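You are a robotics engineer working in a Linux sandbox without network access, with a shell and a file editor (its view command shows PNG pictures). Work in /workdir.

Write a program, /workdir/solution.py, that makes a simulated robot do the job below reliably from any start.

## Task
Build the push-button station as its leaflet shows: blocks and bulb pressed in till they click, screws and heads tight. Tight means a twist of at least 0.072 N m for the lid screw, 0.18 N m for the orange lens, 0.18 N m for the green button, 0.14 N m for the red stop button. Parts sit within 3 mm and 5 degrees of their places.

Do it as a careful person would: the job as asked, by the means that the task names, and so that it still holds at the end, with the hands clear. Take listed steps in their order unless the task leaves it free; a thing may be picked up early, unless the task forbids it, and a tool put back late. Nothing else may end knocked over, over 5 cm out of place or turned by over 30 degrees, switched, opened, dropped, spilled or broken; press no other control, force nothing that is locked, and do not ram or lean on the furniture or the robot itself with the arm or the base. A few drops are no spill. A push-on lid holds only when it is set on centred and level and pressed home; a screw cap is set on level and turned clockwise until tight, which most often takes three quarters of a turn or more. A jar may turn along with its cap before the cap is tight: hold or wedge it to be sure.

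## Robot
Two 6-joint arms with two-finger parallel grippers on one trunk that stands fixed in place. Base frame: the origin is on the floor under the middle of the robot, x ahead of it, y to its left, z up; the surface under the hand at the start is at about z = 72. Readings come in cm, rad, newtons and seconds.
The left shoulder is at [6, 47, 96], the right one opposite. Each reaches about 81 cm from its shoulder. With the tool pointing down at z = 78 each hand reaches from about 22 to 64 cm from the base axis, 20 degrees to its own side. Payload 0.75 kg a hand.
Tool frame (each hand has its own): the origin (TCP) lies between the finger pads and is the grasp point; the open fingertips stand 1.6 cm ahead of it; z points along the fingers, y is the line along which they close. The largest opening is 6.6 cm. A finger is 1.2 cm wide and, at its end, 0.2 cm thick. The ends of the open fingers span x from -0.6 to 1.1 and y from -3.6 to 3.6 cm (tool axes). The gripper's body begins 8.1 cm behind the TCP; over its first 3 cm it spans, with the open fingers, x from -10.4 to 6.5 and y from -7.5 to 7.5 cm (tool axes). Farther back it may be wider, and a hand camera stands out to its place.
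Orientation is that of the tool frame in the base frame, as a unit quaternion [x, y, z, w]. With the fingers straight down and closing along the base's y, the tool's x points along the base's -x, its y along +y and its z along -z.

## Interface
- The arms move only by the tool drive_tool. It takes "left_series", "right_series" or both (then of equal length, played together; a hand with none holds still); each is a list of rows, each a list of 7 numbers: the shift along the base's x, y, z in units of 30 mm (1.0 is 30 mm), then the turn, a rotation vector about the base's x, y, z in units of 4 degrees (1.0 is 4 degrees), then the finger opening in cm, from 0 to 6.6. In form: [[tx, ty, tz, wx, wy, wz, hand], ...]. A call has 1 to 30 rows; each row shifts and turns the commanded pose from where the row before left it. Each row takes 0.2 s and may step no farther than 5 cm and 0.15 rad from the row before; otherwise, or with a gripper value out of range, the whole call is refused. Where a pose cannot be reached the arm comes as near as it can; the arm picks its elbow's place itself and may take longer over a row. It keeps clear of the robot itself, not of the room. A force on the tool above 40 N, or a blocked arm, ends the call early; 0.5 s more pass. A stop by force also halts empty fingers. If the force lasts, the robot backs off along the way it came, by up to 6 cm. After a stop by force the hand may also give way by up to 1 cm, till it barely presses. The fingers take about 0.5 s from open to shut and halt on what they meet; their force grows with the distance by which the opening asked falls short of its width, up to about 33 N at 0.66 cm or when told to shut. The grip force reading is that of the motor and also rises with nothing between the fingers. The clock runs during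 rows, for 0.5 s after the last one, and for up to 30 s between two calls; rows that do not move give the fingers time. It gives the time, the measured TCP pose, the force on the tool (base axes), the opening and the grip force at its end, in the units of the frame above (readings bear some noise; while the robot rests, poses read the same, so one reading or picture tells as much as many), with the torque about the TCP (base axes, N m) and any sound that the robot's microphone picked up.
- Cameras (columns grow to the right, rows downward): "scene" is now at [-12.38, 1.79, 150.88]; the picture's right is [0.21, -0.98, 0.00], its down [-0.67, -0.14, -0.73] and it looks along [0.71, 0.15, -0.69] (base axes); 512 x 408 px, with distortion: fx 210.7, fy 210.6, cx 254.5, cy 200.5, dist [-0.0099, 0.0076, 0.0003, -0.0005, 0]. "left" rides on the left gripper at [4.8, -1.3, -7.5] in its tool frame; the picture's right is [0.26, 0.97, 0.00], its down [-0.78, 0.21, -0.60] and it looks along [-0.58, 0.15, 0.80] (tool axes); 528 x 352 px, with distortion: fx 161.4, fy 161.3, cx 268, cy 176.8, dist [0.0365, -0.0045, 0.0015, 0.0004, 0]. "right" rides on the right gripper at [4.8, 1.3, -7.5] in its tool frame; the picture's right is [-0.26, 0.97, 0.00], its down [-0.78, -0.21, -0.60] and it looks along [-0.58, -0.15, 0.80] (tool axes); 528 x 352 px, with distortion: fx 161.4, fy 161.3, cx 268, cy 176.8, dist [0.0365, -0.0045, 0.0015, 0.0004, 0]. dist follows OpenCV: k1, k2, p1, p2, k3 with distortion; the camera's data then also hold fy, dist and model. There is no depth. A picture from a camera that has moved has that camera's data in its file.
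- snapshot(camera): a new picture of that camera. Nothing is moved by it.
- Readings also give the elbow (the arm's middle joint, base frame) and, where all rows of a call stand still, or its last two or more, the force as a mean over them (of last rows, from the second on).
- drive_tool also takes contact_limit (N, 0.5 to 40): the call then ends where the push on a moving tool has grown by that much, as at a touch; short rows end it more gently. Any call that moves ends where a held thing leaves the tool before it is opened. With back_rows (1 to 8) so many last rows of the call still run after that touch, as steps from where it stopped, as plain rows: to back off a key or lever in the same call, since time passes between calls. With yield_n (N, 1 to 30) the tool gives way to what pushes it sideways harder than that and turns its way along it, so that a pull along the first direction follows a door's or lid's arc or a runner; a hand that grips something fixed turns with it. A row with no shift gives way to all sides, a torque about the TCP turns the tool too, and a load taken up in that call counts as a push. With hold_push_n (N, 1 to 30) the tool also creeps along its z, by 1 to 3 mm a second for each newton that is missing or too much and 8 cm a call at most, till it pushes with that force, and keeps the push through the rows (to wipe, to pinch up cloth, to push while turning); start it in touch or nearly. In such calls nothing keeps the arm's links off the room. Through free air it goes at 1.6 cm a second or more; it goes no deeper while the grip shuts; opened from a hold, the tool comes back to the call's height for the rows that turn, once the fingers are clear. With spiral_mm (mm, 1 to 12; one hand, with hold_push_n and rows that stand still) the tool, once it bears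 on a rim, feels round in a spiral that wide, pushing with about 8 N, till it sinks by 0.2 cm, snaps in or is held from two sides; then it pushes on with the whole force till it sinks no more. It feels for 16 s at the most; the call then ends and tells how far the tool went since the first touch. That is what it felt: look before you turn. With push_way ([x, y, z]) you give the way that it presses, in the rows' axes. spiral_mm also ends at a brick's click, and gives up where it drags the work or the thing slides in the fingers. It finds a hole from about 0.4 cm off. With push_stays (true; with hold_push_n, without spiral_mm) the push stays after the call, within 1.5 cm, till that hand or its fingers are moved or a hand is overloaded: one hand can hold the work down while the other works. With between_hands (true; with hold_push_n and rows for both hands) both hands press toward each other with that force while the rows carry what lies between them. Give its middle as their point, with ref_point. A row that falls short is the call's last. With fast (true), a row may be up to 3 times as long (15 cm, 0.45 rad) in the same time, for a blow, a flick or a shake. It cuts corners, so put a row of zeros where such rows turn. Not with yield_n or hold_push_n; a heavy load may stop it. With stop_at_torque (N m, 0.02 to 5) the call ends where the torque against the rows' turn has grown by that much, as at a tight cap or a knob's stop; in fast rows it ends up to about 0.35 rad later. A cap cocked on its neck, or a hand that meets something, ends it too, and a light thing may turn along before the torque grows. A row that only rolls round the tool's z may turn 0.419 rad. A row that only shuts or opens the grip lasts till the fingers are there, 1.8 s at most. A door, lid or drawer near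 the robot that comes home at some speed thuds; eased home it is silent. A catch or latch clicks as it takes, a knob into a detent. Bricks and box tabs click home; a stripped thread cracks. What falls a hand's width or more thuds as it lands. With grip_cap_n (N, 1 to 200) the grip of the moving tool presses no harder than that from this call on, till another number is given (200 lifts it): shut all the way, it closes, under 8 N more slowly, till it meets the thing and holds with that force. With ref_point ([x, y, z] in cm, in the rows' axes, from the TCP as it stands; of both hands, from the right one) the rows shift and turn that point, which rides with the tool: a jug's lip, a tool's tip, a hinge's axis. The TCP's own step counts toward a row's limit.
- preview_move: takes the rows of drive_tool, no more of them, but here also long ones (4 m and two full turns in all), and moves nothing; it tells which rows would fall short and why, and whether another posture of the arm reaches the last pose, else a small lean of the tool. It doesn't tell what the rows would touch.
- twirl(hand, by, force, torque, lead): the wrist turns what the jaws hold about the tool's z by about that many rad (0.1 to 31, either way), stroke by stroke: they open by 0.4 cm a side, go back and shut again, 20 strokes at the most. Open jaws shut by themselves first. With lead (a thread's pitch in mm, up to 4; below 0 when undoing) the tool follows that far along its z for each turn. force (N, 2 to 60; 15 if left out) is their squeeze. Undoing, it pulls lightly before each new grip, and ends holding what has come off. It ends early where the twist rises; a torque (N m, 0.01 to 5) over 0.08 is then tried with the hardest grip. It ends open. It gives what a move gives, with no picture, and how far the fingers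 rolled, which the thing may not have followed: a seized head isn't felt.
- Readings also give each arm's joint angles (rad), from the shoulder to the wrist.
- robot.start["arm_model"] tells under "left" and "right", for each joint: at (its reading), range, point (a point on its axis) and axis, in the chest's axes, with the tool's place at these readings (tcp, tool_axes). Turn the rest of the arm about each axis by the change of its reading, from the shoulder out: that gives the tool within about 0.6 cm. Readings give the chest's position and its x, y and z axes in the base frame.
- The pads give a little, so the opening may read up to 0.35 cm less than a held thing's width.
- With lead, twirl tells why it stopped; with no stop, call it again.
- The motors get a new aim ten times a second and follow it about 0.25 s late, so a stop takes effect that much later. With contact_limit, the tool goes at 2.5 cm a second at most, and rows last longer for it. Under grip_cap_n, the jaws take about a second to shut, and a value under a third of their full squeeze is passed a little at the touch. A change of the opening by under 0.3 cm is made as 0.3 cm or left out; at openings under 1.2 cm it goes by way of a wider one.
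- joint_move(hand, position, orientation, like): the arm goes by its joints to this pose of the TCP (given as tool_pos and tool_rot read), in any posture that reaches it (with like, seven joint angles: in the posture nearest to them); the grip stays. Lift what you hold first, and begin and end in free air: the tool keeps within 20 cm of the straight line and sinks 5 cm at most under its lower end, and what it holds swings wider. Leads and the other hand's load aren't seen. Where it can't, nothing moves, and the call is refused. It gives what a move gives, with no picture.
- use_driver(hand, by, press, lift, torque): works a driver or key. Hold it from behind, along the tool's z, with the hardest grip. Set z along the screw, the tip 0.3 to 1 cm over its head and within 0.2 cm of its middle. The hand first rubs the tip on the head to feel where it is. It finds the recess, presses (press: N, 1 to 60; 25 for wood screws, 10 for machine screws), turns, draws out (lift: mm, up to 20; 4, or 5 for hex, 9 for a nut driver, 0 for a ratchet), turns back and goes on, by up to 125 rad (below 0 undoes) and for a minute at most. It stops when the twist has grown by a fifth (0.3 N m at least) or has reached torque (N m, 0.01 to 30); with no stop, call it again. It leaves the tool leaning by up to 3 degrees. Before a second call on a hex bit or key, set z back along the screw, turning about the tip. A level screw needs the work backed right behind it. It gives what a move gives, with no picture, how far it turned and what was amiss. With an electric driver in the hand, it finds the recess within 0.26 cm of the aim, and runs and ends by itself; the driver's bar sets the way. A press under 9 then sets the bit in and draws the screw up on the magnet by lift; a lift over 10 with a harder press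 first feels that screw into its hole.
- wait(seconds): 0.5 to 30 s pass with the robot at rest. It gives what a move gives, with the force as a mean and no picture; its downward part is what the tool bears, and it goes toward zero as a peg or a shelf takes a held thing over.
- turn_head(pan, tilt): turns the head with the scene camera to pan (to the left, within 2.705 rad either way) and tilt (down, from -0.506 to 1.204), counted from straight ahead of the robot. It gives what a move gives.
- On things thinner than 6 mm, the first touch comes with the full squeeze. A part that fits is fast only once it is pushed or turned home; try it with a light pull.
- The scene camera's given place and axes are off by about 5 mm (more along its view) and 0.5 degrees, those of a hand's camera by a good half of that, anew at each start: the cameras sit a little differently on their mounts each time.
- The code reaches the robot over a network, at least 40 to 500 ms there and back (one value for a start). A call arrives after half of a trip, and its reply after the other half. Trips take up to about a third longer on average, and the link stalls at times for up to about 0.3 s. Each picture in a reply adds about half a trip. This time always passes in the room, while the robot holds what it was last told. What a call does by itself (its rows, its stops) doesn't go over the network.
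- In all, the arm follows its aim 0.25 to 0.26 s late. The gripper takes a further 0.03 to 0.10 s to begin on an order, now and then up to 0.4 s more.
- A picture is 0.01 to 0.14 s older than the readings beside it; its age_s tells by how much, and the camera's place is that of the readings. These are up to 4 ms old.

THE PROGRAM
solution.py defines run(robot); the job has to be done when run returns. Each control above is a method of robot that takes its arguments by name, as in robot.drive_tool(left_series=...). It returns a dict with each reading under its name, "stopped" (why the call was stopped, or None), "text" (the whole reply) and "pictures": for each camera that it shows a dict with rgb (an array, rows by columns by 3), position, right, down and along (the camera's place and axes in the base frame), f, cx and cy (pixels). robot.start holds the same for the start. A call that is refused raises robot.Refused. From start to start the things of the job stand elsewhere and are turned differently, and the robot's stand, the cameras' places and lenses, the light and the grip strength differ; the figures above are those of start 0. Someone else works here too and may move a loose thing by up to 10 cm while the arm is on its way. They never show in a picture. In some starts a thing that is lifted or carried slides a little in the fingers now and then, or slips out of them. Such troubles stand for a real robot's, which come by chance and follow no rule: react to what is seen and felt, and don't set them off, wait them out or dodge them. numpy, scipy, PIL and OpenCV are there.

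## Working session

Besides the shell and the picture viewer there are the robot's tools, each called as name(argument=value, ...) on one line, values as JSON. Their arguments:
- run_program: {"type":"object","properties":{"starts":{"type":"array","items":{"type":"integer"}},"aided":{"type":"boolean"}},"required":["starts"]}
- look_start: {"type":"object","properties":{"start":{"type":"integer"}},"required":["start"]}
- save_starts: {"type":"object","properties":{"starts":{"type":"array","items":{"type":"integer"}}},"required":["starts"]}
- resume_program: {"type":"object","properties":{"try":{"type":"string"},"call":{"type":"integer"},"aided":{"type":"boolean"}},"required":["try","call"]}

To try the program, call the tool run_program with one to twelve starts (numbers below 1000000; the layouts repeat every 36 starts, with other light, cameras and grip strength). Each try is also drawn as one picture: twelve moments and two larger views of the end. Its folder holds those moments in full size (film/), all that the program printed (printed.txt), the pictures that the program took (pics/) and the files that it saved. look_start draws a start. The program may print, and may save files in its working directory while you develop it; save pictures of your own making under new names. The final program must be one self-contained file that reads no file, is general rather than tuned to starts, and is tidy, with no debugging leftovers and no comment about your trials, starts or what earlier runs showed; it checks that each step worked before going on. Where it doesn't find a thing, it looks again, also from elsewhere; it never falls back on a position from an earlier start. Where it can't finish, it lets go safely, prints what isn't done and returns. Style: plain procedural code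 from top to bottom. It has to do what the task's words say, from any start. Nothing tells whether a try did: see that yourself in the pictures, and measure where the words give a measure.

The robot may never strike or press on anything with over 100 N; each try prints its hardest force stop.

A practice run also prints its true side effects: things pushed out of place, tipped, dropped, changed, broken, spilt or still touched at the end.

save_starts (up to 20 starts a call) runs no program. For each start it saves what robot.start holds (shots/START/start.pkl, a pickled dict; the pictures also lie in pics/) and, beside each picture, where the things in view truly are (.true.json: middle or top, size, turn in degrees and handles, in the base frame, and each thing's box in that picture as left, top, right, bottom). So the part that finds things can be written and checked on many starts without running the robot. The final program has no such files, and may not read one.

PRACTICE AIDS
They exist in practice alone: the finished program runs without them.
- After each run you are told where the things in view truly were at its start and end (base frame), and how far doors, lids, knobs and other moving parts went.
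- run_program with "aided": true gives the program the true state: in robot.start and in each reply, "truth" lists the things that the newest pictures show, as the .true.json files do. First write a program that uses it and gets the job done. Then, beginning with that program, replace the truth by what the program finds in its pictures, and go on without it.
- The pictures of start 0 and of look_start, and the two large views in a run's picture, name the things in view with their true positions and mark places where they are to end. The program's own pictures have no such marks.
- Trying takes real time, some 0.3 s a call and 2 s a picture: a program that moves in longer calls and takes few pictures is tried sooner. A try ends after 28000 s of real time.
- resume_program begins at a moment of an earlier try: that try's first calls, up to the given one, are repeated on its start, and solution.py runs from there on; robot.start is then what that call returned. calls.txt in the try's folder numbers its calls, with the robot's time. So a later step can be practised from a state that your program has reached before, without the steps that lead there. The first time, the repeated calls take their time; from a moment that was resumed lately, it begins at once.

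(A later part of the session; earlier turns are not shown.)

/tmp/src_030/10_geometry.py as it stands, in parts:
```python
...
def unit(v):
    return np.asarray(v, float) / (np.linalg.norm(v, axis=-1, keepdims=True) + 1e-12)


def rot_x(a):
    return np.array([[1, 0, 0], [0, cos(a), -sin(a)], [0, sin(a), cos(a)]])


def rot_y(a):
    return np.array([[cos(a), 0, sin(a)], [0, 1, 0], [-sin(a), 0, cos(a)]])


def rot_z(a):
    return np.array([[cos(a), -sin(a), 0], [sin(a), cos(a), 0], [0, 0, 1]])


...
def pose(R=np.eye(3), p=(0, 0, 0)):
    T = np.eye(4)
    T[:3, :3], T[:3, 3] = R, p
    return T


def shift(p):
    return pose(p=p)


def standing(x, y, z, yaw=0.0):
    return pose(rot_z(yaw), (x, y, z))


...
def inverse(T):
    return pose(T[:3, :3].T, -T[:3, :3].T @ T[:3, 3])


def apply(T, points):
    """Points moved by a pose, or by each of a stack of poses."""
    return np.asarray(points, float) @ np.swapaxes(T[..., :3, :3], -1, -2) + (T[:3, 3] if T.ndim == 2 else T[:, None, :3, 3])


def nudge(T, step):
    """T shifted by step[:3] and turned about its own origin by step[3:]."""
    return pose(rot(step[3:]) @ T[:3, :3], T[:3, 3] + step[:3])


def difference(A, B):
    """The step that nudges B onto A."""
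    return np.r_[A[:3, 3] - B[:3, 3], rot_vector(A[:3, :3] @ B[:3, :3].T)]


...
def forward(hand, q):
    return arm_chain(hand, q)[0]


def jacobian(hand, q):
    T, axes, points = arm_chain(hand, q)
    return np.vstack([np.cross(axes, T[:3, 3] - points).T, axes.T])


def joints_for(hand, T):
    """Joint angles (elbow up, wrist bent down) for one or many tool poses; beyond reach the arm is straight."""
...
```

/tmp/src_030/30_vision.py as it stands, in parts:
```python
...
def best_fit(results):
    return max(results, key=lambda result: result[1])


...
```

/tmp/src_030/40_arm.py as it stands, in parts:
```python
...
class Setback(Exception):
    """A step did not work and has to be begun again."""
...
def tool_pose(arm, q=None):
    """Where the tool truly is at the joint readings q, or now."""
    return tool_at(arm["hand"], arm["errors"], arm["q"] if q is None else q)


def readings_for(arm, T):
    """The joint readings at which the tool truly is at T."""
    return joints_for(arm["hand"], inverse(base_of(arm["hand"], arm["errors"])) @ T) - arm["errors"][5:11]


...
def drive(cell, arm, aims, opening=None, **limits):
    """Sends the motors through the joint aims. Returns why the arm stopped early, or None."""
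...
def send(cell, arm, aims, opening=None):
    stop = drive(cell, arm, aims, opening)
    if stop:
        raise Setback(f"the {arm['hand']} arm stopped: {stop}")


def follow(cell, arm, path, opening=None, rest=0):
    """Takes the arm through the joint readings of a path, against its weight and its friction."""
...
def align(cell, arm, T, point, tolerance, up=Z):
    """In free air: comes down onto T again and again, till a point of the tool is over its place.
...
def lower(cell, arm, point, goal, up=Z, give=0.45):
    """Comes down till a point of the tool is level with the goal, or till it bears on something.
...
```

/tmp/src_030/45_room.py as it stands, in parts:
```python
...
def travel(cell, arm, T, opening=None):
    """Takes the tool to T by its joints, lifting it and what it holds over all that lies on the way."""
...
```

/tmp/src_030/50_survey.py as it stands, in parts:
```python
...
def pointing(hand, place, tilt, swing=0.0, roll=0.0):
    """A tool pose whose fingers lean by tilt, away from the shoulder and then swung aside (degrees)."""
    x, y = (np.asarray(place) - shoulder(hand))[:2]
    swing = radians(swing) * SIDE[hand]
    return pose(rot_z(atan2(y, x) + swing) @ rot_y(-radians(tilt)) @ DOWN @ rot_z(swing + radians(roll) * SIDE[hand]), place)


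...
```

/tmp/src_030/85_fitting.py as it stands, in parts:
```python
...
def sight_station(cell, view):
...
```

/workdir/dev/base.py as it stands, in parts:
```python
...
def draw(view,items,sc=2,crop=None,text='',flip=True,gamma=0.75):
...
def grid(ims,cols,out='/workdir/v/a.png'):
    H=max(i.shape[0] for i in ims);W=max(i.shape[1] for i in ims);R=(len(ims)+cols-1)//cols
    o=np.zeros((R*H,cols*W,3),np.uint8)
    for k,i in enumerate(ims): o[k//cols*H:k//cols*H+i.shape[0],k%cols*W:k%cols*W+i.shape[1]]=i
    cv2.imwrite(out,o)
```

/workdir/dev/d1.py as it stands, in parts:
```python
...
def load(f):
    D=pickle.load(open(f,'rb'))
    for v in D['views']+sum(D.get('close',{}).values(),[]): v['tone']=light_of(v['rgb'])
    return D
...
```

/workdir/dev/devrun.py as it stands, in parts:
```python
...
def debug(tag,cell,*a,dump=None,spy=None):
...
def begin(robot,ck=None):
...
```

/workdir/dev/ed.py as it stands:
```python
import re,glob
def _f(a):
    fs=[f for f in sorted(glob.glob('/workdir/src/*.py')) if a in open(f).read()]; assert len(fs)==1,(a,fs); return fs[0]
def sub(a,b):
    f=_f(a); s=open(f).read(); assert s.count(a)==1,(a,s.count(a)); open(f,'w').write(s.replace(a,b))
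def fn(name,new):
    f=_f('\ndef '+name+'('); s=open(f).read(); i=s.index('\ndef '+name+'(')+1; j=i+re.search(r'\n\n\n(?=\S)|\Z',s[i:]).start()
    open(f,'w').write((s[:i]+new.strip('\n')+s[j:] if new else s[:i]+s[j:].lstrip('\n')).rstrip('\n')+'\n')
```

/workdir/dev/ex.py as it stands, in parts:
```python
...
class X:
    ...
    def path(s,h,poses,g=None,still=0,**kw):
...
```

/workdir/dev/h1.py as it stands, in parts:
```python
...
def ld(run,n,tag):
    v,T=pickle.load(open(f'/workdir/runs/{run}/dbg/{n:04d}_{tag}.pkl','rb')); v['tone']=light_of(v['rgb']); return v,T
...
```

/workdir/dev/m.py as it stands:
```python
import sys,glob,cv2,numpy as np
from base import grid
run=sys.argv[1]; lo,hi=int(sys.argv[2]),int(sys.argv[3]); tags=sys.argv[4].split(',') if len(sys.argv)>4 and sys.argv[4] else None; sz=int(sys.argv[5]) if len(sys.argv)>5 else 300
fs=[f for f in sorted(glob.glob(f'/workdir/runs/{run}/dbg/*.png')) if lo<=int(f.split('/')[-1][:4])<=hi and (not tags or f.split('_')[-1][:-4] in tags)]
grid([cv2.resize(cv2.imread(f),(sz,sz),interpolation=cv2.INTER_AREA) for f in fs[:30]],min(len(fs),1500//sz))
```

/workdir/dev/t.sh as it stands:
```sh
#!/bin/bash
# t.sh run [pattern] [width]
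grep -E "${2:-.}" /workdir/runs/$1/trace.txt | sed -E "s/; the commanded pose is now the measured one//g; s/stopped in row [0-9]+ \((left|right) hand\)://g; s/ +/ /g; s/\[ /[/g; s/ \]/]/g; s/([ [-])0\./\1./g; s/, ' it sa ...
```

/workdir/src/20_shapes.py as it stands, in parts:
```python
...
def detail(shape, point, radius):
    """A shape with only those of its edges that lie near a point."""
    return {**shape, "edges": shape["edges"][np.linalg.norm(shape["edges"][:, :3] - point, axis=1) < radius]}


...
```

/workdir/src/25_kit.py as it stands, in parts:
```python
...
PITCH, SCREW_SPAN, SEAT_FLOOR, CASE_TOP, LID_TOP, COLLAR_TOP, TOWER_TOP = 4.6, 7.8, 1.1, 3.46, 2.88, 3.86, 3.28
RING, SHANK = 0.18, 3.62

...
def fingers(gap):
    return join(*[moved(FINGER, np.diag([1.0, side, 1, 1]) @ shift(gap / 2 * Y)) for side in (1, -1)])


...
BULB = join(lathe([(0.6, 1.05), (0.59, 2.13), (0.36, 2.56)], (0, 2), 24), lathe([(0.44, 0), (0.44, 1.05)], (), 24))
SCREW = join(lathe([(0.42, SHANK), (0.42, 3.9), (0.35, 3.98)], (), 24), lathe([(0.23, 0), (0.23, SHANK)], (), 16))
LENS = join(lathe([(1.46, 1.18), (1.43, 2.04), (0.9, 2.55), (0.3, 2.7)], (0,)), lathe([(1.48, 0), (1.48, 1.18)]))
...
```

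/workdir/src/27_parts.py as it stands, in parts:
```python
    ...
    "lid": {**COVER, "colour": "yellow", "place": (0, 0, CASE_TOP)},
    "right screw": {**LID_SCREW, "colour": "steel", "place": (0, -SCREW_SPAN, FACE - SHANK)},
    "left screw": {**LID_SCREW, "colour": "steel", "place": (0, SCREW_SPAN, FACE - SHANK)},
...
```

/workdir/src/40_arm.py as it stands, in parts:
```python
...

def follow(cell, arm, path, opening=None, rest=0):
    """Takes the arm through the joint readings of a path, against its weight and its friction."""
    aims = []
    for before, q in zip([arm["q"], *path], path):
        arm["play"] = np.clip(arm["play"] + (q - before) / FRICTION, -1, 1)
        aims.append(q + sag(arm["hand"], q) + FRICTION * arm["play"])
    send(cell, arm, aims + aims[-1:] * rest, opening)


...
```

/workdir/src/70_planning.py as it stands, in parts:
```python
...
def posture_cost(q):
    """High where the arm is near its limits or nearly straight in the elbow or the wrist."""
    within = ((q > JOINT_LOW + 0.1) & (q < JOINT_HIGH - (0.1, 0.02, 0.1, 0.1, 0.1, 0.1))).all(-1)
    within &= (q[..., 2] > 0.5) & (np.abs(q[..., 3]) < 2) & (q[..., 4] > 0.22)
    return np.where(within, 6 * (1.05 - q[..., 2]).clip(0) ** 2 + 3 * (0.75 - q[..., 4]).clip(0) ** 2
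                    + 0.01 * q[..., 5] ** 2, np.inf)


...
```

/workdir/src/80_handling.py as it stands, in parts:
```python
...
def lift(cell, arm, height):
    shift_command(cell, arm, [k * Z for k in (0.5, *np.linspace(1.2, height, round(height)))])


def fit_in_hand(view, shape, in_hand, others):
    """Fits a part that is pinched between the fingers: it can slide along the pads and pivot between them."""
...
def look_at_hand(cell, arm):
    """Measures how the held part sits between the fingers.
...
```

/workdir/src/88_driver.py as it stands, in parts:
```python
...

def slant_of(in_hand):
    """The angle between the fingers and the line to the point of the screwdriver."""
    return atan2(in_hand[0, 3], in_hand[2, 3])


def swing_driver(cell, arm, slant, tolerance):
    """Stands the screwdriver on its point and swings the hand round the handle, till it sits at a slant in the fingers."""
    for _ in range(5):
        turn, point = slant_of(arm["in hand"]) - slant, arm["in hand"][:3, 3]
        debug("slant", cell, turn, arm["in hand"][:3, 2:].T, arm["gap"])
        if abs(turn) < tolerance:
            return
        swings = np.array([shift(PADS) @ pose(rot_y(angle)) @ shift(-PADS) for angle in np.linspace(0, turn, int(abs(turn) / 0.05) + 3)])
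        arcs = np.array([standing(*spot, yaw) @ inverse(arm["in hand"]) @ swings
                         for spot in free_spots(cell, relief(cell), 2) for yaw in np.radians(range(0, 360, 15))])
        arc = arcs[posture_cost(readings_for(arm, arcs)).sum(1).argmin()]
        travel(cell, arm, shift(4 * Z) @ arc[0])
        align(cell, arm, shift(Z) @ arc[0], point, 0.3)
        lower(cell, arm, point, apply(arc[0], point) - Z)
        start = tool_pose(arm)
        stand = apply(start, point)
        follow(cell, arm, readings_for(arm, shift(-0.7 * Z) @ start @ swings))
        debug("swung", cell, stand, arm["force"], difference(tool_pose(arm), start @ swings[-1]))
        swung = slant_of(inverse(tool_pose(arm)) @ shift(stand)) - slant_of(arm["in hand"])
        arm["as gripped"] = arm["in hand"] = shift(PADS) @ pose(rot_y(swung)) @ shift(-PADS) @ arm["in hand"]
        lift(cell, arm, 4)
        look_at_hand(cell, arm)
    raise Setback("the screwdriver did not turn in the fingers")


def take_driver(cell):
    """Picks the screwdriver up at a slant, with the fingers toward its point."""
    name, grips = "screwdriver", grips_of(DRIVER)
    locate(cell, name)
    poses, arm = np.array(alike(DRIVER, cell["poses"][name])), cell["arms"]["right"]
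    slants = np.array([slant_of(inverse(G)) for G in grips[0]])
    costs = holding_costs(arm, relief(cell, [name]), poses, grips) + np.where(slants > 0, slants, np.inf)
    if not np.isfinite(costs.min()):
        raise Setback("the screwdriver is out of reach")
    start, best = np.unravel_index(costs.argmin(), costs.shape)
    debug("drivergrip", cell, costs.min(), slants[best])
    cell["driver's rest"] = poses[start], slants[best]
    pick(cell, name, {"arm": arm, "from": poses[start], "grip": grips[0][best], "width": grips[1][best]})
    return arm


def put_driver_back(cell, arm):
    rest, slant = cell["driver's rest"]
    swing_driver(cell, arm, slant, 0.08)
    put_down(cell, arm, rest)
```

View /workdir/v/a.png

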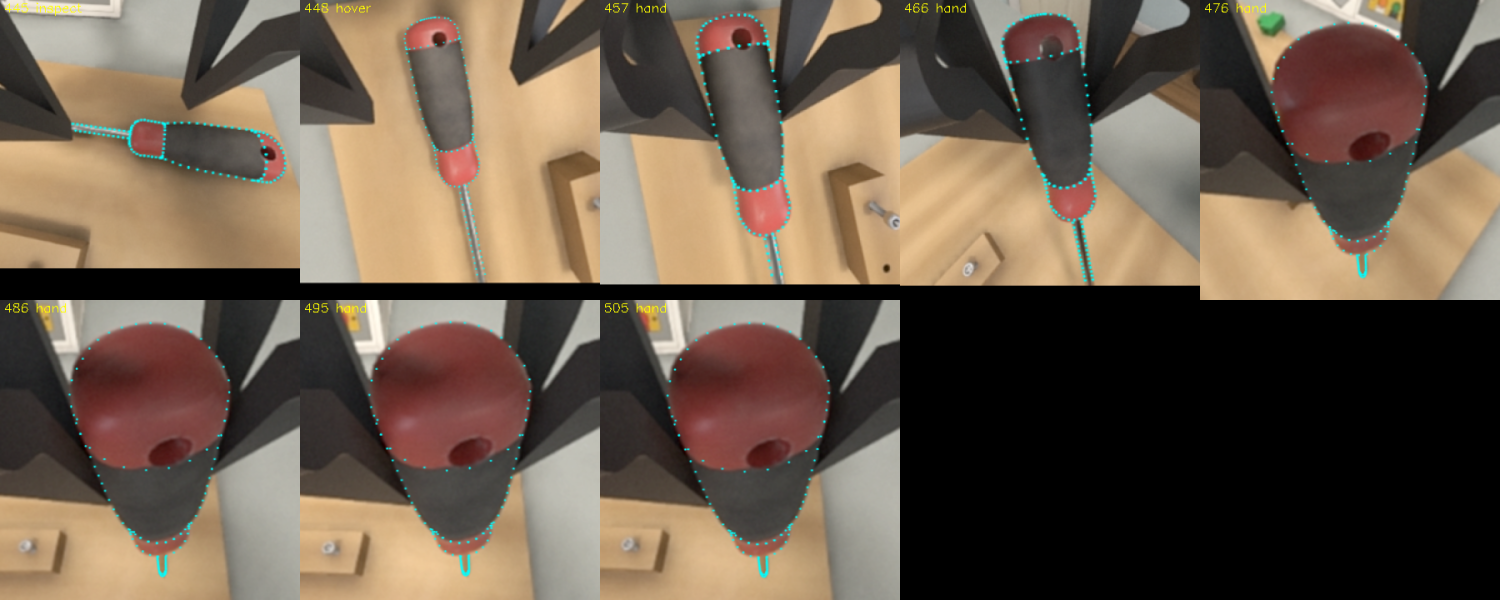

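```bash
cd /workdir/dev && python - <<'E'
from ed import *
fn('swing_driver','''
def swing_driver(cell, arm, slant, tolerance):
    """Stands the screwdriver on its point and swings the hand round the handle, till it sits at a slant in the fingers."""
    for _ in range(6):
        turn, point = slant_of(arm["in hand"]) - slant, arm["in hand"][:3, 3]
        debug("slant", cell, turn, arm["in hand"][:3, 2], point, arm["gap"])
        if abs(turn) < tolerance:
            return
        swings = np.array([pivot(angle) for angle in np.linspace(0, turn + 0.03 * np.sign(turn), int(abs(turn) / 0.05) + 4)])
        arcs = np.array([standing(*spot, yaw) @ inverse(arm["in hand"]) @ swings
                         for spot in free_spots(cell, relief(cell), 2) for yaw in np.radians(range(0, 360, 15))])
        start = arcs[posture_cost(readings_for(arm, arcs)).sum(1).argmin(), 0]
        travel(cell, arm, shift(4 * Z) @ start)
        align(cell, arm, shift(Z) @ start, point, 0.3)
        lower(cell, arm, point, apply(start, point) - Z)
        start = tool_pose(arm)
        drive(cell, arm, [arm["aim"]] * 2, grip_cap_n=12)
        follow(cell, arm, readings_for(arm, start @ swings), push=-7 * Z)
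        drive(cell, arm, [arm["aim"]] * 2, grip_cap_n=200)
        debug("swung", cell, arm["force"], difference(tool_pose(arm), start @ swings[-1]))
        swung = slant_of(inverse(tool_pose(arm)) @ start @ arm["in hand"]) - slant_of(arm["in hand"])
        arm["as gripped"] = arm["in hand"] = pivot(swung) @ arm["in hand"]
        lift(cell, arm, 4)
        look_at_hand(cell, arm)
    raise Setback("the screwdriver did not turn in the fingers")
''')
sub('''def slant_of(''','''def pivot(angle):
    """A turn about the line between the pads, in the tool's frame."""
    return pose(rot_y(angle), PADS) @ shift(-PADS)


def slant_of(''')
sub('''def follow(cell, arm, path, opening=None, rest=0):''','''def follow(cell, arm, path, opening=None, push=np.zeros(3)):''')
sub('''        aims.append(q + sag(arm["hand"], q) + FRICTION * arm["play"])
    send(cell, arm, aims + aims[-1:] * rest, opening)''','''        aims.append(q + sag(arm["hand"], q) + FRICTION * arm["play"] + bearing(arm, push, q))
    send(cell, arm, aims, opening)''')
fn('glide','''
def glide(cell, arm, T):
    """Takes the tool to T along a straight line, to within some millimetres."""
    start = tool_pose(arm)
    step = difference(T, start)
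    count = int(np.linalg.norm(step[:3]) / 1.5 + np.linalg.norm(step[3:]) / 0.14) + 1
    follow(cell, arm, [readings_for(arm, nudge(start, step * (k + 1) / count)) for k in range(count)])
''')
fn('bearing','''
def bearing(arm, force, q=None):
    """What has to be added to the joint aims for the tool to exert a force (N), at the joint readings q or now."""
    return jacobian(arm["hand"], arm["q"] if q is None else q)[:3].T @ force / 100 / STIFFNESS
''')
E
```

```text
(no output)
```

resume_program(try="026_start0", call=439, aided=true)

```text
start 0: the program ran to its end; ended at 890 s after 55 calls; force stops 0; side effects: pb driver is still touched; picture: runs/032_start0/film.png
truly, at the start (base frame, cm): station lid middle [38.8, 0.0, 74.8], turned -90.0 degrees; white legend plate middle [56.5, 42.4, 72.4], turned -24.0 degrees; black legend plate middle [36.6, 15.8, 73.3], turned 177.0 degrees; red legend plate middle [47.6, 30.5, 73.3], turned -90.0 degrees; white lamp block middle [35.3, 26.2, 73.8], turned 158.0 degrees; green switch block middle [61.7, 2.7, 73.8], turned -10.0 degrees; red switch block middle [65.0, 23.9, 72.9], turned 177.0 degrees; pilot bulb middle [39.7, 10.9, 73.5], turned -71.0 degrees; lid screw middle [47.3, -16.8, 74.9], turned -90.0 degrees; lid screw middle [47.3, -21.2, 74.9], turned -90.0 degrees; orange lens middle [32.5, -30.6, 74.2], turned 160.0 degrees; green button middle [30.2, -12.9, 73.8], turned -150.0 degrees; red stop button middle [32.1, -21.5, 74.3], turned -164.0 degrees; button kit board middle [46.3, 0.0, 73.6], turned -90.0 degrees; station case middle [50.3, 0.0, 74.8], turned -90.0 degrees
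truly, at the end (base frame, cm): station lid middle [38.2, -2.5, 78.3], turned -92.0 degrees; white legend plate middle [56.5, 42.4, 72.4], turned -24.0 degrees; black legend plate middle [36.6, 15.8, 73.3], turned 177.0 degrees; red legend plate middle [47.6, 30.5, 73.3], turned -90.0 degrees; white lamp block middle [35.2, 26.2, 73.8], turned 163.0 degrees; green switch block middle [61.7, 2.7, 73.8], turned -13.0 degrees; red switch block middle [65.0, 23.9, 72.9], turned 177.0 degrees; pilot bulb middle [32.2, 9.0, 73.5], turned 0.0 degrees; lid screw middle [38.0, -10.2, 77.7], turned -79.0 degrees; lid screw middle [47.3, -21.2, 74.9], turned -90.0 degrees; orange lens middle [32.5, -30.6, 74.2], turned 159.0 degrees; green button middle [30.2, -12.9, 73.8], turned -150.0 degrees; red stop button middle [32.1, -21.5, 74.3], turned -164.0 degrees; red screwdriver middle [36.2, -12.3, 87.7], turned -24.0 degrees; station case middle [38.3, -2.4, 74.8], turned -92.0 degrees; button kit board middle [46.3, 0.0, 73.6], turned -90.0 degrees
([(77.7, 13.0)], 88, [37.1, -10.3, 90.3])
the bit has slid off the head ([(77.7, 13.0)], 91, [36.2, -12.3, 87.7])
```

```bash
cd /workdir && dev/t.sh 032_start0 . 700; cd dev; python m.py 032_start0 458 2000 "" 300
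```

```text
[439 775s] RESUMED (0.0, '/workdir/runs/026_start0/ck/439.pkl', 439)
[445 788s] inspect screwdriver .432 [55.272 -24.337 74.025]
[445 788s] drivergrip 1.046 .866
[448 798s] hover .733 [-.009 -.05 -.033 -.006 .005 -.002]
[454 806s] grip 3.23 3.25 [.065 -.04 .054 .002 -.005 .005]
[456 808s] hand .609 .609 [-.03 -.051 .113 -.008 -. .012] 3.23
[456 808s] slant .854 [-.764 -.014 -.645] [12.366 .164 10.766] 3.23
[467 828s] swung [-1.07 -.01 4.34] [.142 -.003 -.117 .001 -.002 .004]
[469 829s] hand .591 .591 [.357 -.005 -.232 .045 .097 -.027] 3.12
[469 829s] slant .141 [-.117 .033 -.993] [2.259 -.527 15.966] 3.12
[478 842s] swung [-1.91 .05 6.04] [.102 .248 -.043 .005 -.001 .008]
[480 843s] hand .572 .572 [.042 -.023 -.05 .015 .022 .003] 3.1
[480 843s] slant .013 [.015 .048 -.999] [.204 -.767 16.026] 3.1
[480 843s] CHECKPOINT in line cpu 4 real 86
[482 847s] hand .546 .546 [.007 -.001 -.007 .001 -.001 .013] 3.1
[482 847s] station .705 [.051 .031 .005 .001 .002 -.005]
[486 855s] hand .557 .557 [-.008 -. . .001 -.003 .002] 3.1
[486 855s] station .695 [-.015 -.021 -.008 .002 .003 .]
[491 864s] hand .527 .527 [-.003 .005 -.005 -.003 -.002 -.007] 3.1
[491 864s] station .688 [-.027 -.023 -.024 .002 .002 .001]
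[492 864s] CHECKPOINT over cpu 6 real 111
[493 890s] NOTE use_driver the bit has slid off the head ['turned: .0', 'stopped: the bit has slid off the head']
```

```bash
cd /workdir/dev; cat h1.py | head; cat > s4.py <<'E'
from base import *
run=sys.argv[1]; ims=[]
for n in sys.argv[2:]:
    v,T=pickle.load(open(f'/workdir/runs/{run}/dbg/{int(n):04d}_hand.pkl','rb'))
    ims+=[draw(v,[(SCREWDRIVER,T)],sc=9,crop=(T[:3,3],20),text=n)]
for n in sys.argv[2:]:
    v,T=pickle.load(open(f'/workdir/runs/{run}/dbg/{int(n):04d}_hand.pkl','rb'))
    ims+=[draw(v,[],sc=9,crop=(T[:3,3],20),text=n)]
grid(ims,len(ims)//2)
E
python s4.py 032_start0 480 482 486 491
```

```text
from base import *
def ld(run,n,tag):
    v,T=pickle.load(open(f'/workdir/runs/{run}/dbg/{n:04d}_{tag}.pkl','rb')); v['tone']=light_of(v['rgb']); return v,T
if __name__=='__main__':
    v0,T0=ld('017_start1',108,'hand'); H=inverse(v0['tool'])@T0; print('pads in part',apply(inverse(H),TIPS))
    v,_=ld('017_start1',111,'hand'); res=[]; t0=time.process_time()
    for x,z,a in product((-.5,0,.5),(-.5,0,.5),(-.4,0,.4)):
        B=shift(TIPS+(x,0,z))@pose(rot_y(a))@shift(-TIPS)@H
        pr=lambda T:difference(inverse(v['tool'])@T@inverse(B)@shift(TIPS),shift(TIPS))/np.r_[.3,.03,.3,.03,.2,.03]
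        T,f,l=fit([v],LAMP_BLOCK,v['tool']@B,pr,(8,4,2,2)); res.append((f,l,difference(inverse(v['tool'])@T@inverse(H)@shift(TIPS),shift(TIPS)),T))
```

View /workdir/v/a.png

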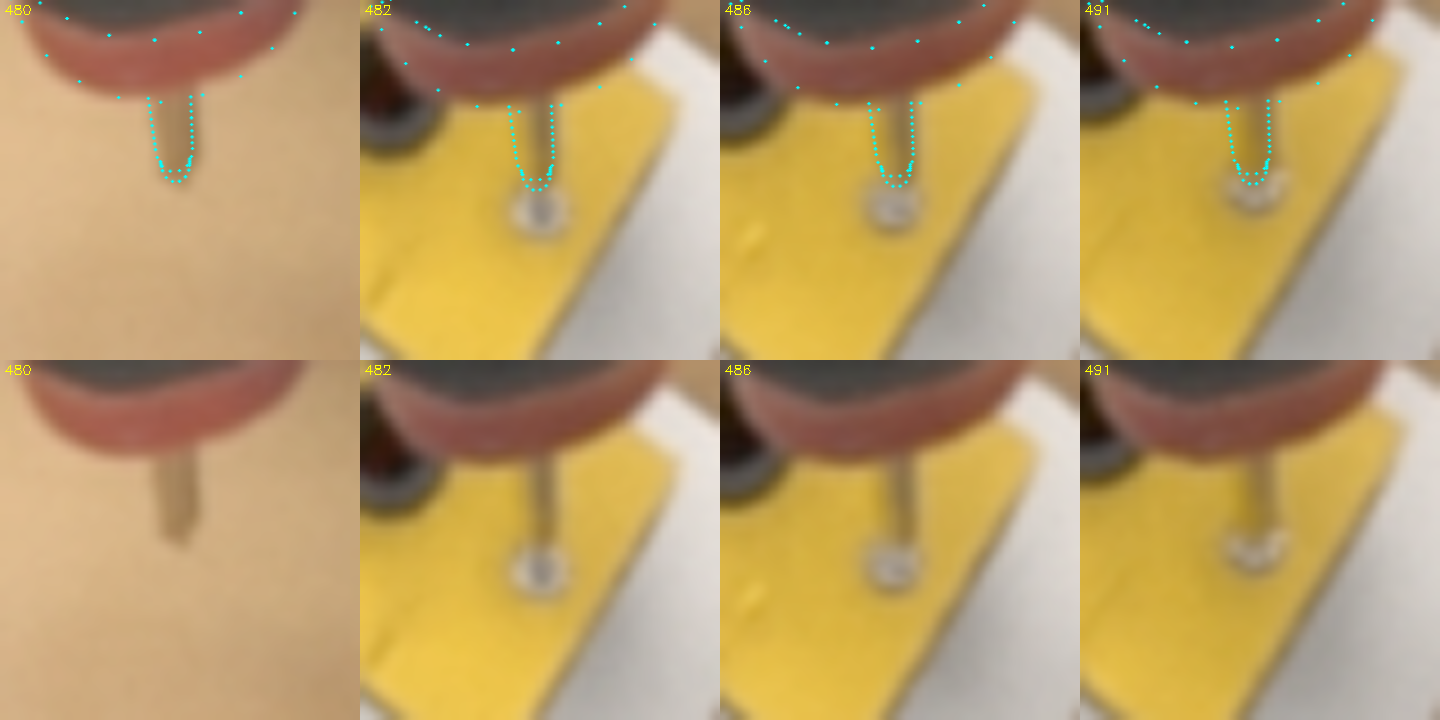

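```bash
cd /workdir/dev && python - <<'E'
from ed import *
fn('pivot','''
def pivot(turn):
    """A turn about the spot between the pads, in the tool's frame."""
    return pose(rot(turn), PADS) @ shift(-PADS)
''')
fn('slant_of','''
def turn_between(a, b):
    """The least turn that takes one direction to another."""
    return unit(np.cross(a, b) + 1e-9 * Y) * acos(np.clip(unit(a) @ unit(b), -1, 1))
''')
fn('swing_driver','''
def swing_driver(cell, arm, way):
    """Stands the screwdriver on its point and swings the hand round the handle, till it points a given way in the fingers."""
    for count in range(6):
        point = arm["in hand"][:3, 3]
        turn = turn_between(way, point)
        debug("slant", cell, turn, arm["in hand"][:3, 2], point, arm["gap"])
        if np.linalg.norm(turn) < (0.06 if count == 0 else 0.012 * count + 0.01):
            return
        swings = np.array([pivot(part) for part in np.linspace(0, turn + 0.03 * unit(turn), int(np.linalg.norm(turn) / 0.05) + 4)])
        arcs = np.array([standing(*spot, yaw) @ inverse(arm["in hand"]) @ swings
                         for spot in free_spots(cell, relief(cell), 2) for yaw in np.radians(range(0, 360, 15))])
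        start = arcs[posture_cost(readings_for(arm, arcs)).sum(1).argmin(), 0]
        travel(cell, arm, shift(4 * Z) @ start)
        align(cell, arm, shift(Z) @ start, point, 0.3)
        lower(cell, arm, point, apply(start, point) - Z)
        start = tool_pose(arm)
        drive(cell, arm, [arm["aim"]] * 2, grip_cap_n=12)
        follow(cell, arm, readings_for(arm, start @ swings), push=-8 * Z)
        drive(cell, arm, [arm["aim"]] * 2, grip_cap_n=200)
        debug("swung", cell, arm["force"], difference(tool_pose(arm), start @ swings[-1]))
        swung = turn_between(point, apply(inverse(tool_pose(arm)) @ start, point))
        arm["as gripped"] = arm["in hand"] = pivot(swung) @ arm["in hand"]
        lift(cell, arm, 4)
        look_at_hand(cell, arm)
    raise Setback("the screwdriver did not turn in the fingers")
''')
sub('''slants = np.array([slant_of(inverse(G)) for G in grips[0]])''','''slants = np.array([turn_between(Z, inverse(G)[:3, 3])[1] for G in grips[0]])''')
sub('''poses[start], slants[best]
''','''poses[start], inverse(grips[0][best])[:3, 3]
''')
sub('''    rest, slant = cell["driver's rest"]
    swing_driver(cell, arm, slant, 0.08)''','''    rest, way = cell["driver's rest"]
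    swing_driver(cell, arm, way)''')
fn('follow','''
def aims_along(arm, path, push):
    """The joint aims that take an arm through a path of joint readings, against its weight and its friction, as it pushes."""
    aims = []
    for before, q in zip([arm["q"], *path], path):
        arm["play"] = np.clip(arm["play"] + (q - before) / FRICTION, -1, 1)
        aims.append(q + sag(arm["hand"], q) + FRICTION * arm["play"] + bearing(arm, push, q))
    return aims


def follow(cell, arm, path, opening=None, push=np.zeros(3)):
    send(cell, arm, aims_along(arm, path, push), opening)
''')
sub('''def put_driver_back(''','''def driver_stroke(cell, arm, name, steps, torque, offset=(0, 0), press=10):
    """Sets the screwdriver on a screw, presses and turns it clockwise."""
    def tool_for(case, height):
        spot = apply(case, PARTS[name]["place"] + np.r_[offset, SCREW_LENGTH + height])
        return pointing(arm["hand"], spot, 0) @ pose(rot_z(-sum(steps) / 2)) @ shift(-arm["in hand"][:3, 3])

    travel(cell, arm, tool_for(cell["poses"]["case"], 4))
    T, point = tool_for(sight_station(cell, look_at_hand(cell, arm)[0]), 0), arm["in hand"][:3, 3]
    align(cell, arm, shift(0.9 * Z) @ T, point, 0.06)
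    height = lower(cell, arm, point, apply(T, point) - 0.5 * Z, give=0.3) - 0.5
    debug("seton", cell, apply(tool_pose(arm), point) - apply(T, point), arm["force"], point)
    send(cell, arm, [arm["aim"] + bearing(arm, -share * press * Z) for share in (0.3, 0.6, 0.8)])
    debug("pressed", cell, apply(tool_pose(arm), point) - apply(T, point), arm["force"])
    command, start = forward(arm["hand"], arm["aim"]), arm["q"][5]
    aims = [joints_for(arm["hand"], command @ pose(rot_z(angle), point) @ shift(-point)) for angle in np.cumsum(steps)]
    stop = drive(cell, arm, aims, stop_at_torque=torque)
    turned = abs(arm["q"][5] - start)
    debug("turned", cell, name, torque, turned, bool(stop), arm["moment"][2], arm["force"], apply(tool_pose(arm), point) - apply(T, point), spy=arm)
    lift(cell, arm, 4)
    return turned if stop and "torque" in stop else None


def put_driver_back(''')
sub('RING, SHANK = 0.18, 3.62','RING, SHANK, SCREW_LENGTH = 0.18, 3.62, 3.98')
sub('(0.35, 3.98)]','(0.35, SCREW_LENGTH)]')
E
cat > ../solution.py <<'E'
import sys; sys.path.insert(0,'/workdir/dev')
from devrun import *
def run(robot):
    cell=begin(robot); name='right screw'; r=cell['robot']
    cell['poses']['screwdriver']=cell['poses']['board']@pose(rot_x(radians(87)),(9,-14.3,0.6))
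    arm=take_driver(cell)
    swing_driver(cell,arm,Z)
    for t in (.08,.12,.16,.2,.3,.5):
        driver_stroke(cell,arm,name,[.08]*30,t)
    put_driver_back(cell,arm)
E
```

```text
(no output)
```

resume_program(try="026_start0", call=439, aided=true)

```text
start 0: the program ran to its end; ended at 1031 s after 162 calls; force stops 0; side effects: none; picture: runs/033_start0/film.png
truly, at the start (base frame, cm): station lid middle [38.8, 0.0, 74.8], turned -90.0 degrees; white legend plate middle [56.5, 42.4, 72.4], turned -24.0 degrees; black legend plate middle [36.6, 15.8, 73.3], turned 177.0 degrees; red legend plate middle [47.6, 30.5, 73.3], turned -90.0 degrees; white lamp block middle [35.3, 26.2, 73.8], turned 158.0 degrees; green switch block middle [61.7, 2.7, 73.8], turned -10.0 degrees; red switch block middle [65.0, 23.9, 72.9], turned 177.0 degrees; pilot bulb middle [39.7, 10.9, 73.5], turned -71.0 degrees; lid screw middle [47.3, -16.8, 74.9], turned -90.0 degrees; lid screw middle [47.3, -21.2, 74.9], turned -90.0 degrees; orange lens middle [32.5, -30.6, 74.2], turned 160.0 degrees; green button middle [30.2, -12.9, 73.8], turned -150.0 degrees; red stop button middle [32.1, -21.5, 74.3], turned -164.0 degrees; button kit board middle [46.3, 0.0, 73.6], turned -90.0 degrees; station case middle [50.3, 0.0, 74.8], turned -90.0 degrees
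truly, at the end (base frame, cm): station lid middle [38.3, -2.5, 78.3], turned -92.0 degrees; white legend plate middle [56.5, 42.4, 72.4], turned -24.0 degrees; black legend plate middle [36.6, 15.8, 73.3], turned 177.0 degrees; red legend plate middle [47.6, 30.5, 73.3], turned -90.0 degrees; white lamp block middle [35.2, 26.2, 73.8], turned 163.0 degrees; green switch block middle [61.7, 2.7, 73.8], turned -13.0 degrees; red switch block middle [65.0, 23.9, 72.9], turned 177.0 degrees; lid screw middle [47.3, -21.2, 74.9], turned -90.0 degrees; orange lens middle [32.5, -30.6, 74.2], turned 159.0 degrees; green button middle [30.2, -12.9, 73.8], turned -150.0 degrees; red stop button middle [32.1, -21.5, 74.3], turned -164.0 degrees; red screwdriver middle [55.3, -24.4, 74.4], turned 90.0 degrees; button kit board middle [46.3, 0.0, 73.6], turned -90.0 degrees; station case middle [38.3, -2.4, 74.8], turned -92.0 degrees; button station leaflet middle [81.0, 2.1, 85.3], turned -85.0 degrees
```

```bash
cd /workdir && dev/t.sh 033_start0 . 200 | grep -v station
```

```text
[439 775s] RESUMED (0.0, '/workdir/runs/026_start0/ck/439.pkl', 439)
[445 787s] inspect screwdriver .428 [55.272 -24.337 74.025]
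[445 787s] drivergrip 1.046 .866
[448 798s] hover .748 [.056 -.041 -.031 -.006 .004 -.006]
[454 806s] grip 3.23 3.25 [.101 .02 .071 .003 .003 .001]
[456 808s] hand .59 .59 [-.01 -.057 .069 .002 -.013 .005] 3.23
[456 808s] slant [.001 .844 .] [-.756 -.002 -.655] [12.206 -.018 10.858] 3.23
[465 824s] swung [-.6 -.35 5.39] [.172 -.018 -.17 -. -.001 .]
[467 826s] hand .578 .578 [.264 -.005 -.249 .033 .072 -.014] 3.1
[467 826s] slant [.035 .115 .] [-.092 .034 -.995] [1.834 -.563 15.919] 3.1
[476 838s] swung [-.45 -.36 8.86] [.082 .23 -.04 .003 -.001 -.]
[478 840s] hand .534 .534 [.027 .024 -.07 -.006 .012 -.012] 3.06
[478 840s] slant [.001 .002 .] [.025 . -1.] [.024 -.013 15.93] 3.06
[480 846s] hand .511 .511 [-.005 -.004 .018 -.003 .004 .003] 3.06
[489 861s] seton [-.042 .16 -.004] [-1. -.1 10.7] [.077 .019 15.949]
[490 862s] pressed [-.028 .184 .009] [.1 -.6 15.2]
[491 864s] the torque grew by the amount asked [' the torque grew by the amount asked']
[492 864s] turned right screw .08 .41 True -.03 [-1. -.7 1.8] [.019 .204 -.081] [(77.7, 10.0)]
[496 868s] hand .528 .528 [-.015 -.002 -.006 -.001 -.002 .012] 3.06
[505 884s] seton [-.011 .122 -.006] [.4 .6 8.9] [.034 .03 15.942]
[506 885s] pressed [-.022 .116 -.016] [-.5 -.8 13.8]
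[507 887s] the torque grew by the amount asked [' the torque grew by the amount asked']
[508 887s] turned right screw .12 .481 True -.03 [-.4 -1.1 1.] [.028 .12 -.121] [(77.7, 6.0)]
[512 892s] hand .527 .527 [.003 . -.014 -. -.003 -.004] 3.06
[519 902s] seton [.005 .085 .004] [.3 .8 8.5] [-.001 .036 15.927]
[520 904s] pressed [.028 .066 -.012] [-.1 1.1 15.1]
[521 906s] the torque grew by the amount asked [' the torque grew by the amount asked']
[522 906s] turned right screw .16 .592 True -.04 [-1.6 -1.1 2.4] [.039 .087 -.113] [(77.7, -2.0)]
[526 910s] hand .515 .515 [-.015 -.003 .001 -.001 -. .007] 3.04
[535 926s] seton [.017 .037 -.018] [-1.7 -.6 9.2] [-.017 .047 15.927]
[536 927s] pressed [.058 .066 -.037] [-1.4 .3 17.1]
[537 930s] the torque grew by the amount asked [' the torque grew by the amount asked']
[538 930s] turned right screw .2 .693 True -.02 [-.4 . 3.1] [.166 .053 -.142] [(77.7, -6.0)]
[542 934s] hand .52 .52 [-.015 .007 -.01 -.005 .001 -.011] 3.04
[549 946s] seton [.069 .003 .025] [-.5 -.2 4.8] [-.018 .129 15.918]
[550 947s] pressed [.009 -.01 -.066] [-1.5 . 13.3]
[551 951s] the torque grew by the amount asked [' the torque grew by the amount asked']
[552 951s] turned right screw .3 .88 True -.06 [-.9 -1.7 3.1] [.045 .02 -.156] [(77.7, -17.0)]
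[556 956s] hand .513 .513 [-.006 -.001 -.018 -.001 -.009 .007] 3.04
[563 967s] seton [.003 .102 -.001] [.3 -.3 7.2] [-.151 .138 15.896]
[564 968s] pressed [-.003 .077 -.039] [-.5 -1. 15.7]
[565 973s] the torque grew by the amount asked [' the torque grew by the amount asked']
[566 973s] turned right screw .5 1.334 True -.04 [-.9 -.8 2.2] [.203 .07 -.146] [(77.7, -43.0)]
[567 975s] slant [-.006 -.876 .008] [.033 -.011 -.999] [-.151 .138 15.896] 3.04
[577 991s] swung [-.74 .24 5.63] [-.159 .019 -.549 . .008 -.001]
[579 993s] hand .323 .524 [-.532 -.067 -.42 .039 -.061 .005] 2.98
[579 993s] slant [.011 -.101 -.013] [-.695 .014 -.719] [10.664 -.261 11.101] 2.98
[589 1009s] swung [2.41 2.26 5.87] [-.258 .255 -.111 -.001 -.003 .004]
[591 1011s] hand .508 .508 [-.061 .051 -.13 -.028 -.025 -.023] 2.98
[591 1011s] slant [.006 .017 -.007] [-.774 .007 -.633] [11.809 -.136 9.696] 2.98
[594 1021s] hand .564 .564 [-.002 -.046 -.022 .038 -.004 .034] 2.98
```

```bash
cd /workdir/dev; cat > s5.py <<'E'
from h1 import *
def grey(v):
    f=v['rgb'].astype(np.float32); w=(f[...,2]-0.5*f[...,0]).clip(0)
    return {**v,'tone':cv2.GaussianBlur(np.dstack([w+10]*3),(0,0),.5),'rgb':np.uint8(np.dstack([w*2.5]*3).clip(0,255))}
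ims=[]
for run,lo,hi in (('026_start0',211,290),('026_start12',246,260),('026_start9',200,250),('026_start4',200,230),('026_start6',200,230)):
    ns=[int(f.split('/')[-1][:4]) for f in sorted(glob.glob(f'/workdir/runs/{run}/dbg/*hand.pkl'))]; ns=[n for n in ns if lo<=n<=hi]; H=None
    for n in ns:
        v,T=ld(run,n,'hand'); old=inverse(v['tool'])@T
        if H is None: H=old
        g=grey(v)
        h,f=fit_in_hand(v,SCREW,H,[])
        head=apply(h,3.8*Z); res=[]
        for a in np.arange(-.3,.31,.06):
            h0=pose(rot_y(a),head)@shift(-head)@h; top=shift(3.8*Z)
            pr=lambda T:difference(inverse(v['tool'])@T@top,h0@top)/np.r_[.01,.01,.01,.03,.06,.01]
            T2,f2,l=fit([g],detail(SCREW,np.zeros(3),1.2),v['tool']@h0,pr,(3,2,2)); res.append((inverse(v['tool'])@T2,f2))
        h2,f2=best_fit(res)
        print(run[-7:],n,old[:3,3],h2[:3,3],round(f2,2))
        ims.append(draw(g,[(SCREW,v['tool']@h2)],sc=5,crop=(apply(T,1.5*Z),18),text=str(n)))
grid(ims[:40],8)
E
python s5.py
```

```text
_start0 213 [0.144 0.054 5.108] [0.115 0.059 5.152] 0.93
_start0 215 [ 0.132 -0.035  5.092] [0.081 0.054 5.082] 0.9
_start0 217 [0.47  0.004 5.099] [0.103 0.059 5.081] 0.91
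_start0 226 [ 0.109 -0.023  5.091] [0.005 0.06  5.061] 0.96
_start0 228 [0.554 0.053 5.079] [0.069 0.066 5.073] 0.92
_start0 235 [ 0.104 -0.011  5.084] [0.008 0.07  5.068] 0.95
_start0 237 [ 0.127 -0.003  5.064] [-0.009  0.061  5.053] 0.93
_start0 239 [0.373 0.002 5.088] [-0.062  0.04   5.04 ] 0.93
_start0 246 [ 0.068 -0.069  5.074] [0.053 0.029 5.061] 0.94
_start0 248 [ 0.404 -0.026  5.096] [0.104 0.023 5.072] 0.93
_start0 256 [-0.031 -0.057  5.068] [-0.153  0.025  5.079] 0.96
_start0 258 [-0.026 -0.061  5.043] [-0.143  0.023  5.031] 0.95
_start0 260 [ 0.203 -0.06   5.086] [-0.076  0.02   5.043] 0.92
_start0 267 [ 0.03  -0.06   5.085] [-0.027  0.02   5.072] 0.9
_start0 269 [ 0.409 -0.041  5.08 ] [0.052 0.021 5.048] 0.86
_start0 280 [0.273 0.008 5.131] [-0.151  0.015  5.086] 0.95
_start0 282 [-0.065 -0.095  5.054] [-0.139  0.011  5.031] 0.96
start12 248 [-0.02  -0.043  5.033] [ 0.001 -0.045  5.015] 0.95
start12 250 [ 0.005 -0.066  5.044] [-0.071 -0.04   5.029] 0.92
start12 252 [-0.008 -0.057  5.013] [-0.013 -0.035  5.004] 0.91
_start9 211 [ 0.128 -0.048  5.065] [0.084 0.014 5.062] 0.93
_start9 213 [ 0.118 -0.082  5.065] [ 0.016 -0.022  5.089] 0.83
_start9 215 [ 0.407 -0.04   5.056] [ 0.08  -0.03   5.088] 0.82
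_start9 225 [ 0.135 -0.071  5.091] [-0.003 -0.011  5.097] 0.91
_start9 227 [ 0.142 -0.08   5.066] [0.081 0.006 5.089] 0.84
_start9 236 [ 0.353 -0.091  5.11 ] [ 0.24  -0.032  5.081] 0.81
_start9 239 [ 0.476 -0.124  5.094] [ 0.297 -0.042  5.112] 0.91
_start4 209 [-0.121 -0.053  4.877] [-0.151 -0.026  4.857] 0.93
_start4 211 [-0.148 -0.122  4.884] [-0.263 -0.042  4.84 ] 0.87
_start4 215 [ 0.008 -0.061  4.895] [-0.187 -0.03   4.839] 0.93
_start4 230 [ 0.235 -0.017  4.968] [1.069 0.059 4.809] 0.1
_start6 213 [ 0.244 -0.079  5.003] [ 0.261 -0.078  4.964] 0.95
_start6 215 [ 0.263 -0.14   5.014] [ 0.163 -0.071  4.968] 0.94
_start6 217 [ 0.254 -0.11   5.014] [ 0.24  -0.036  4.977] 0.84
```

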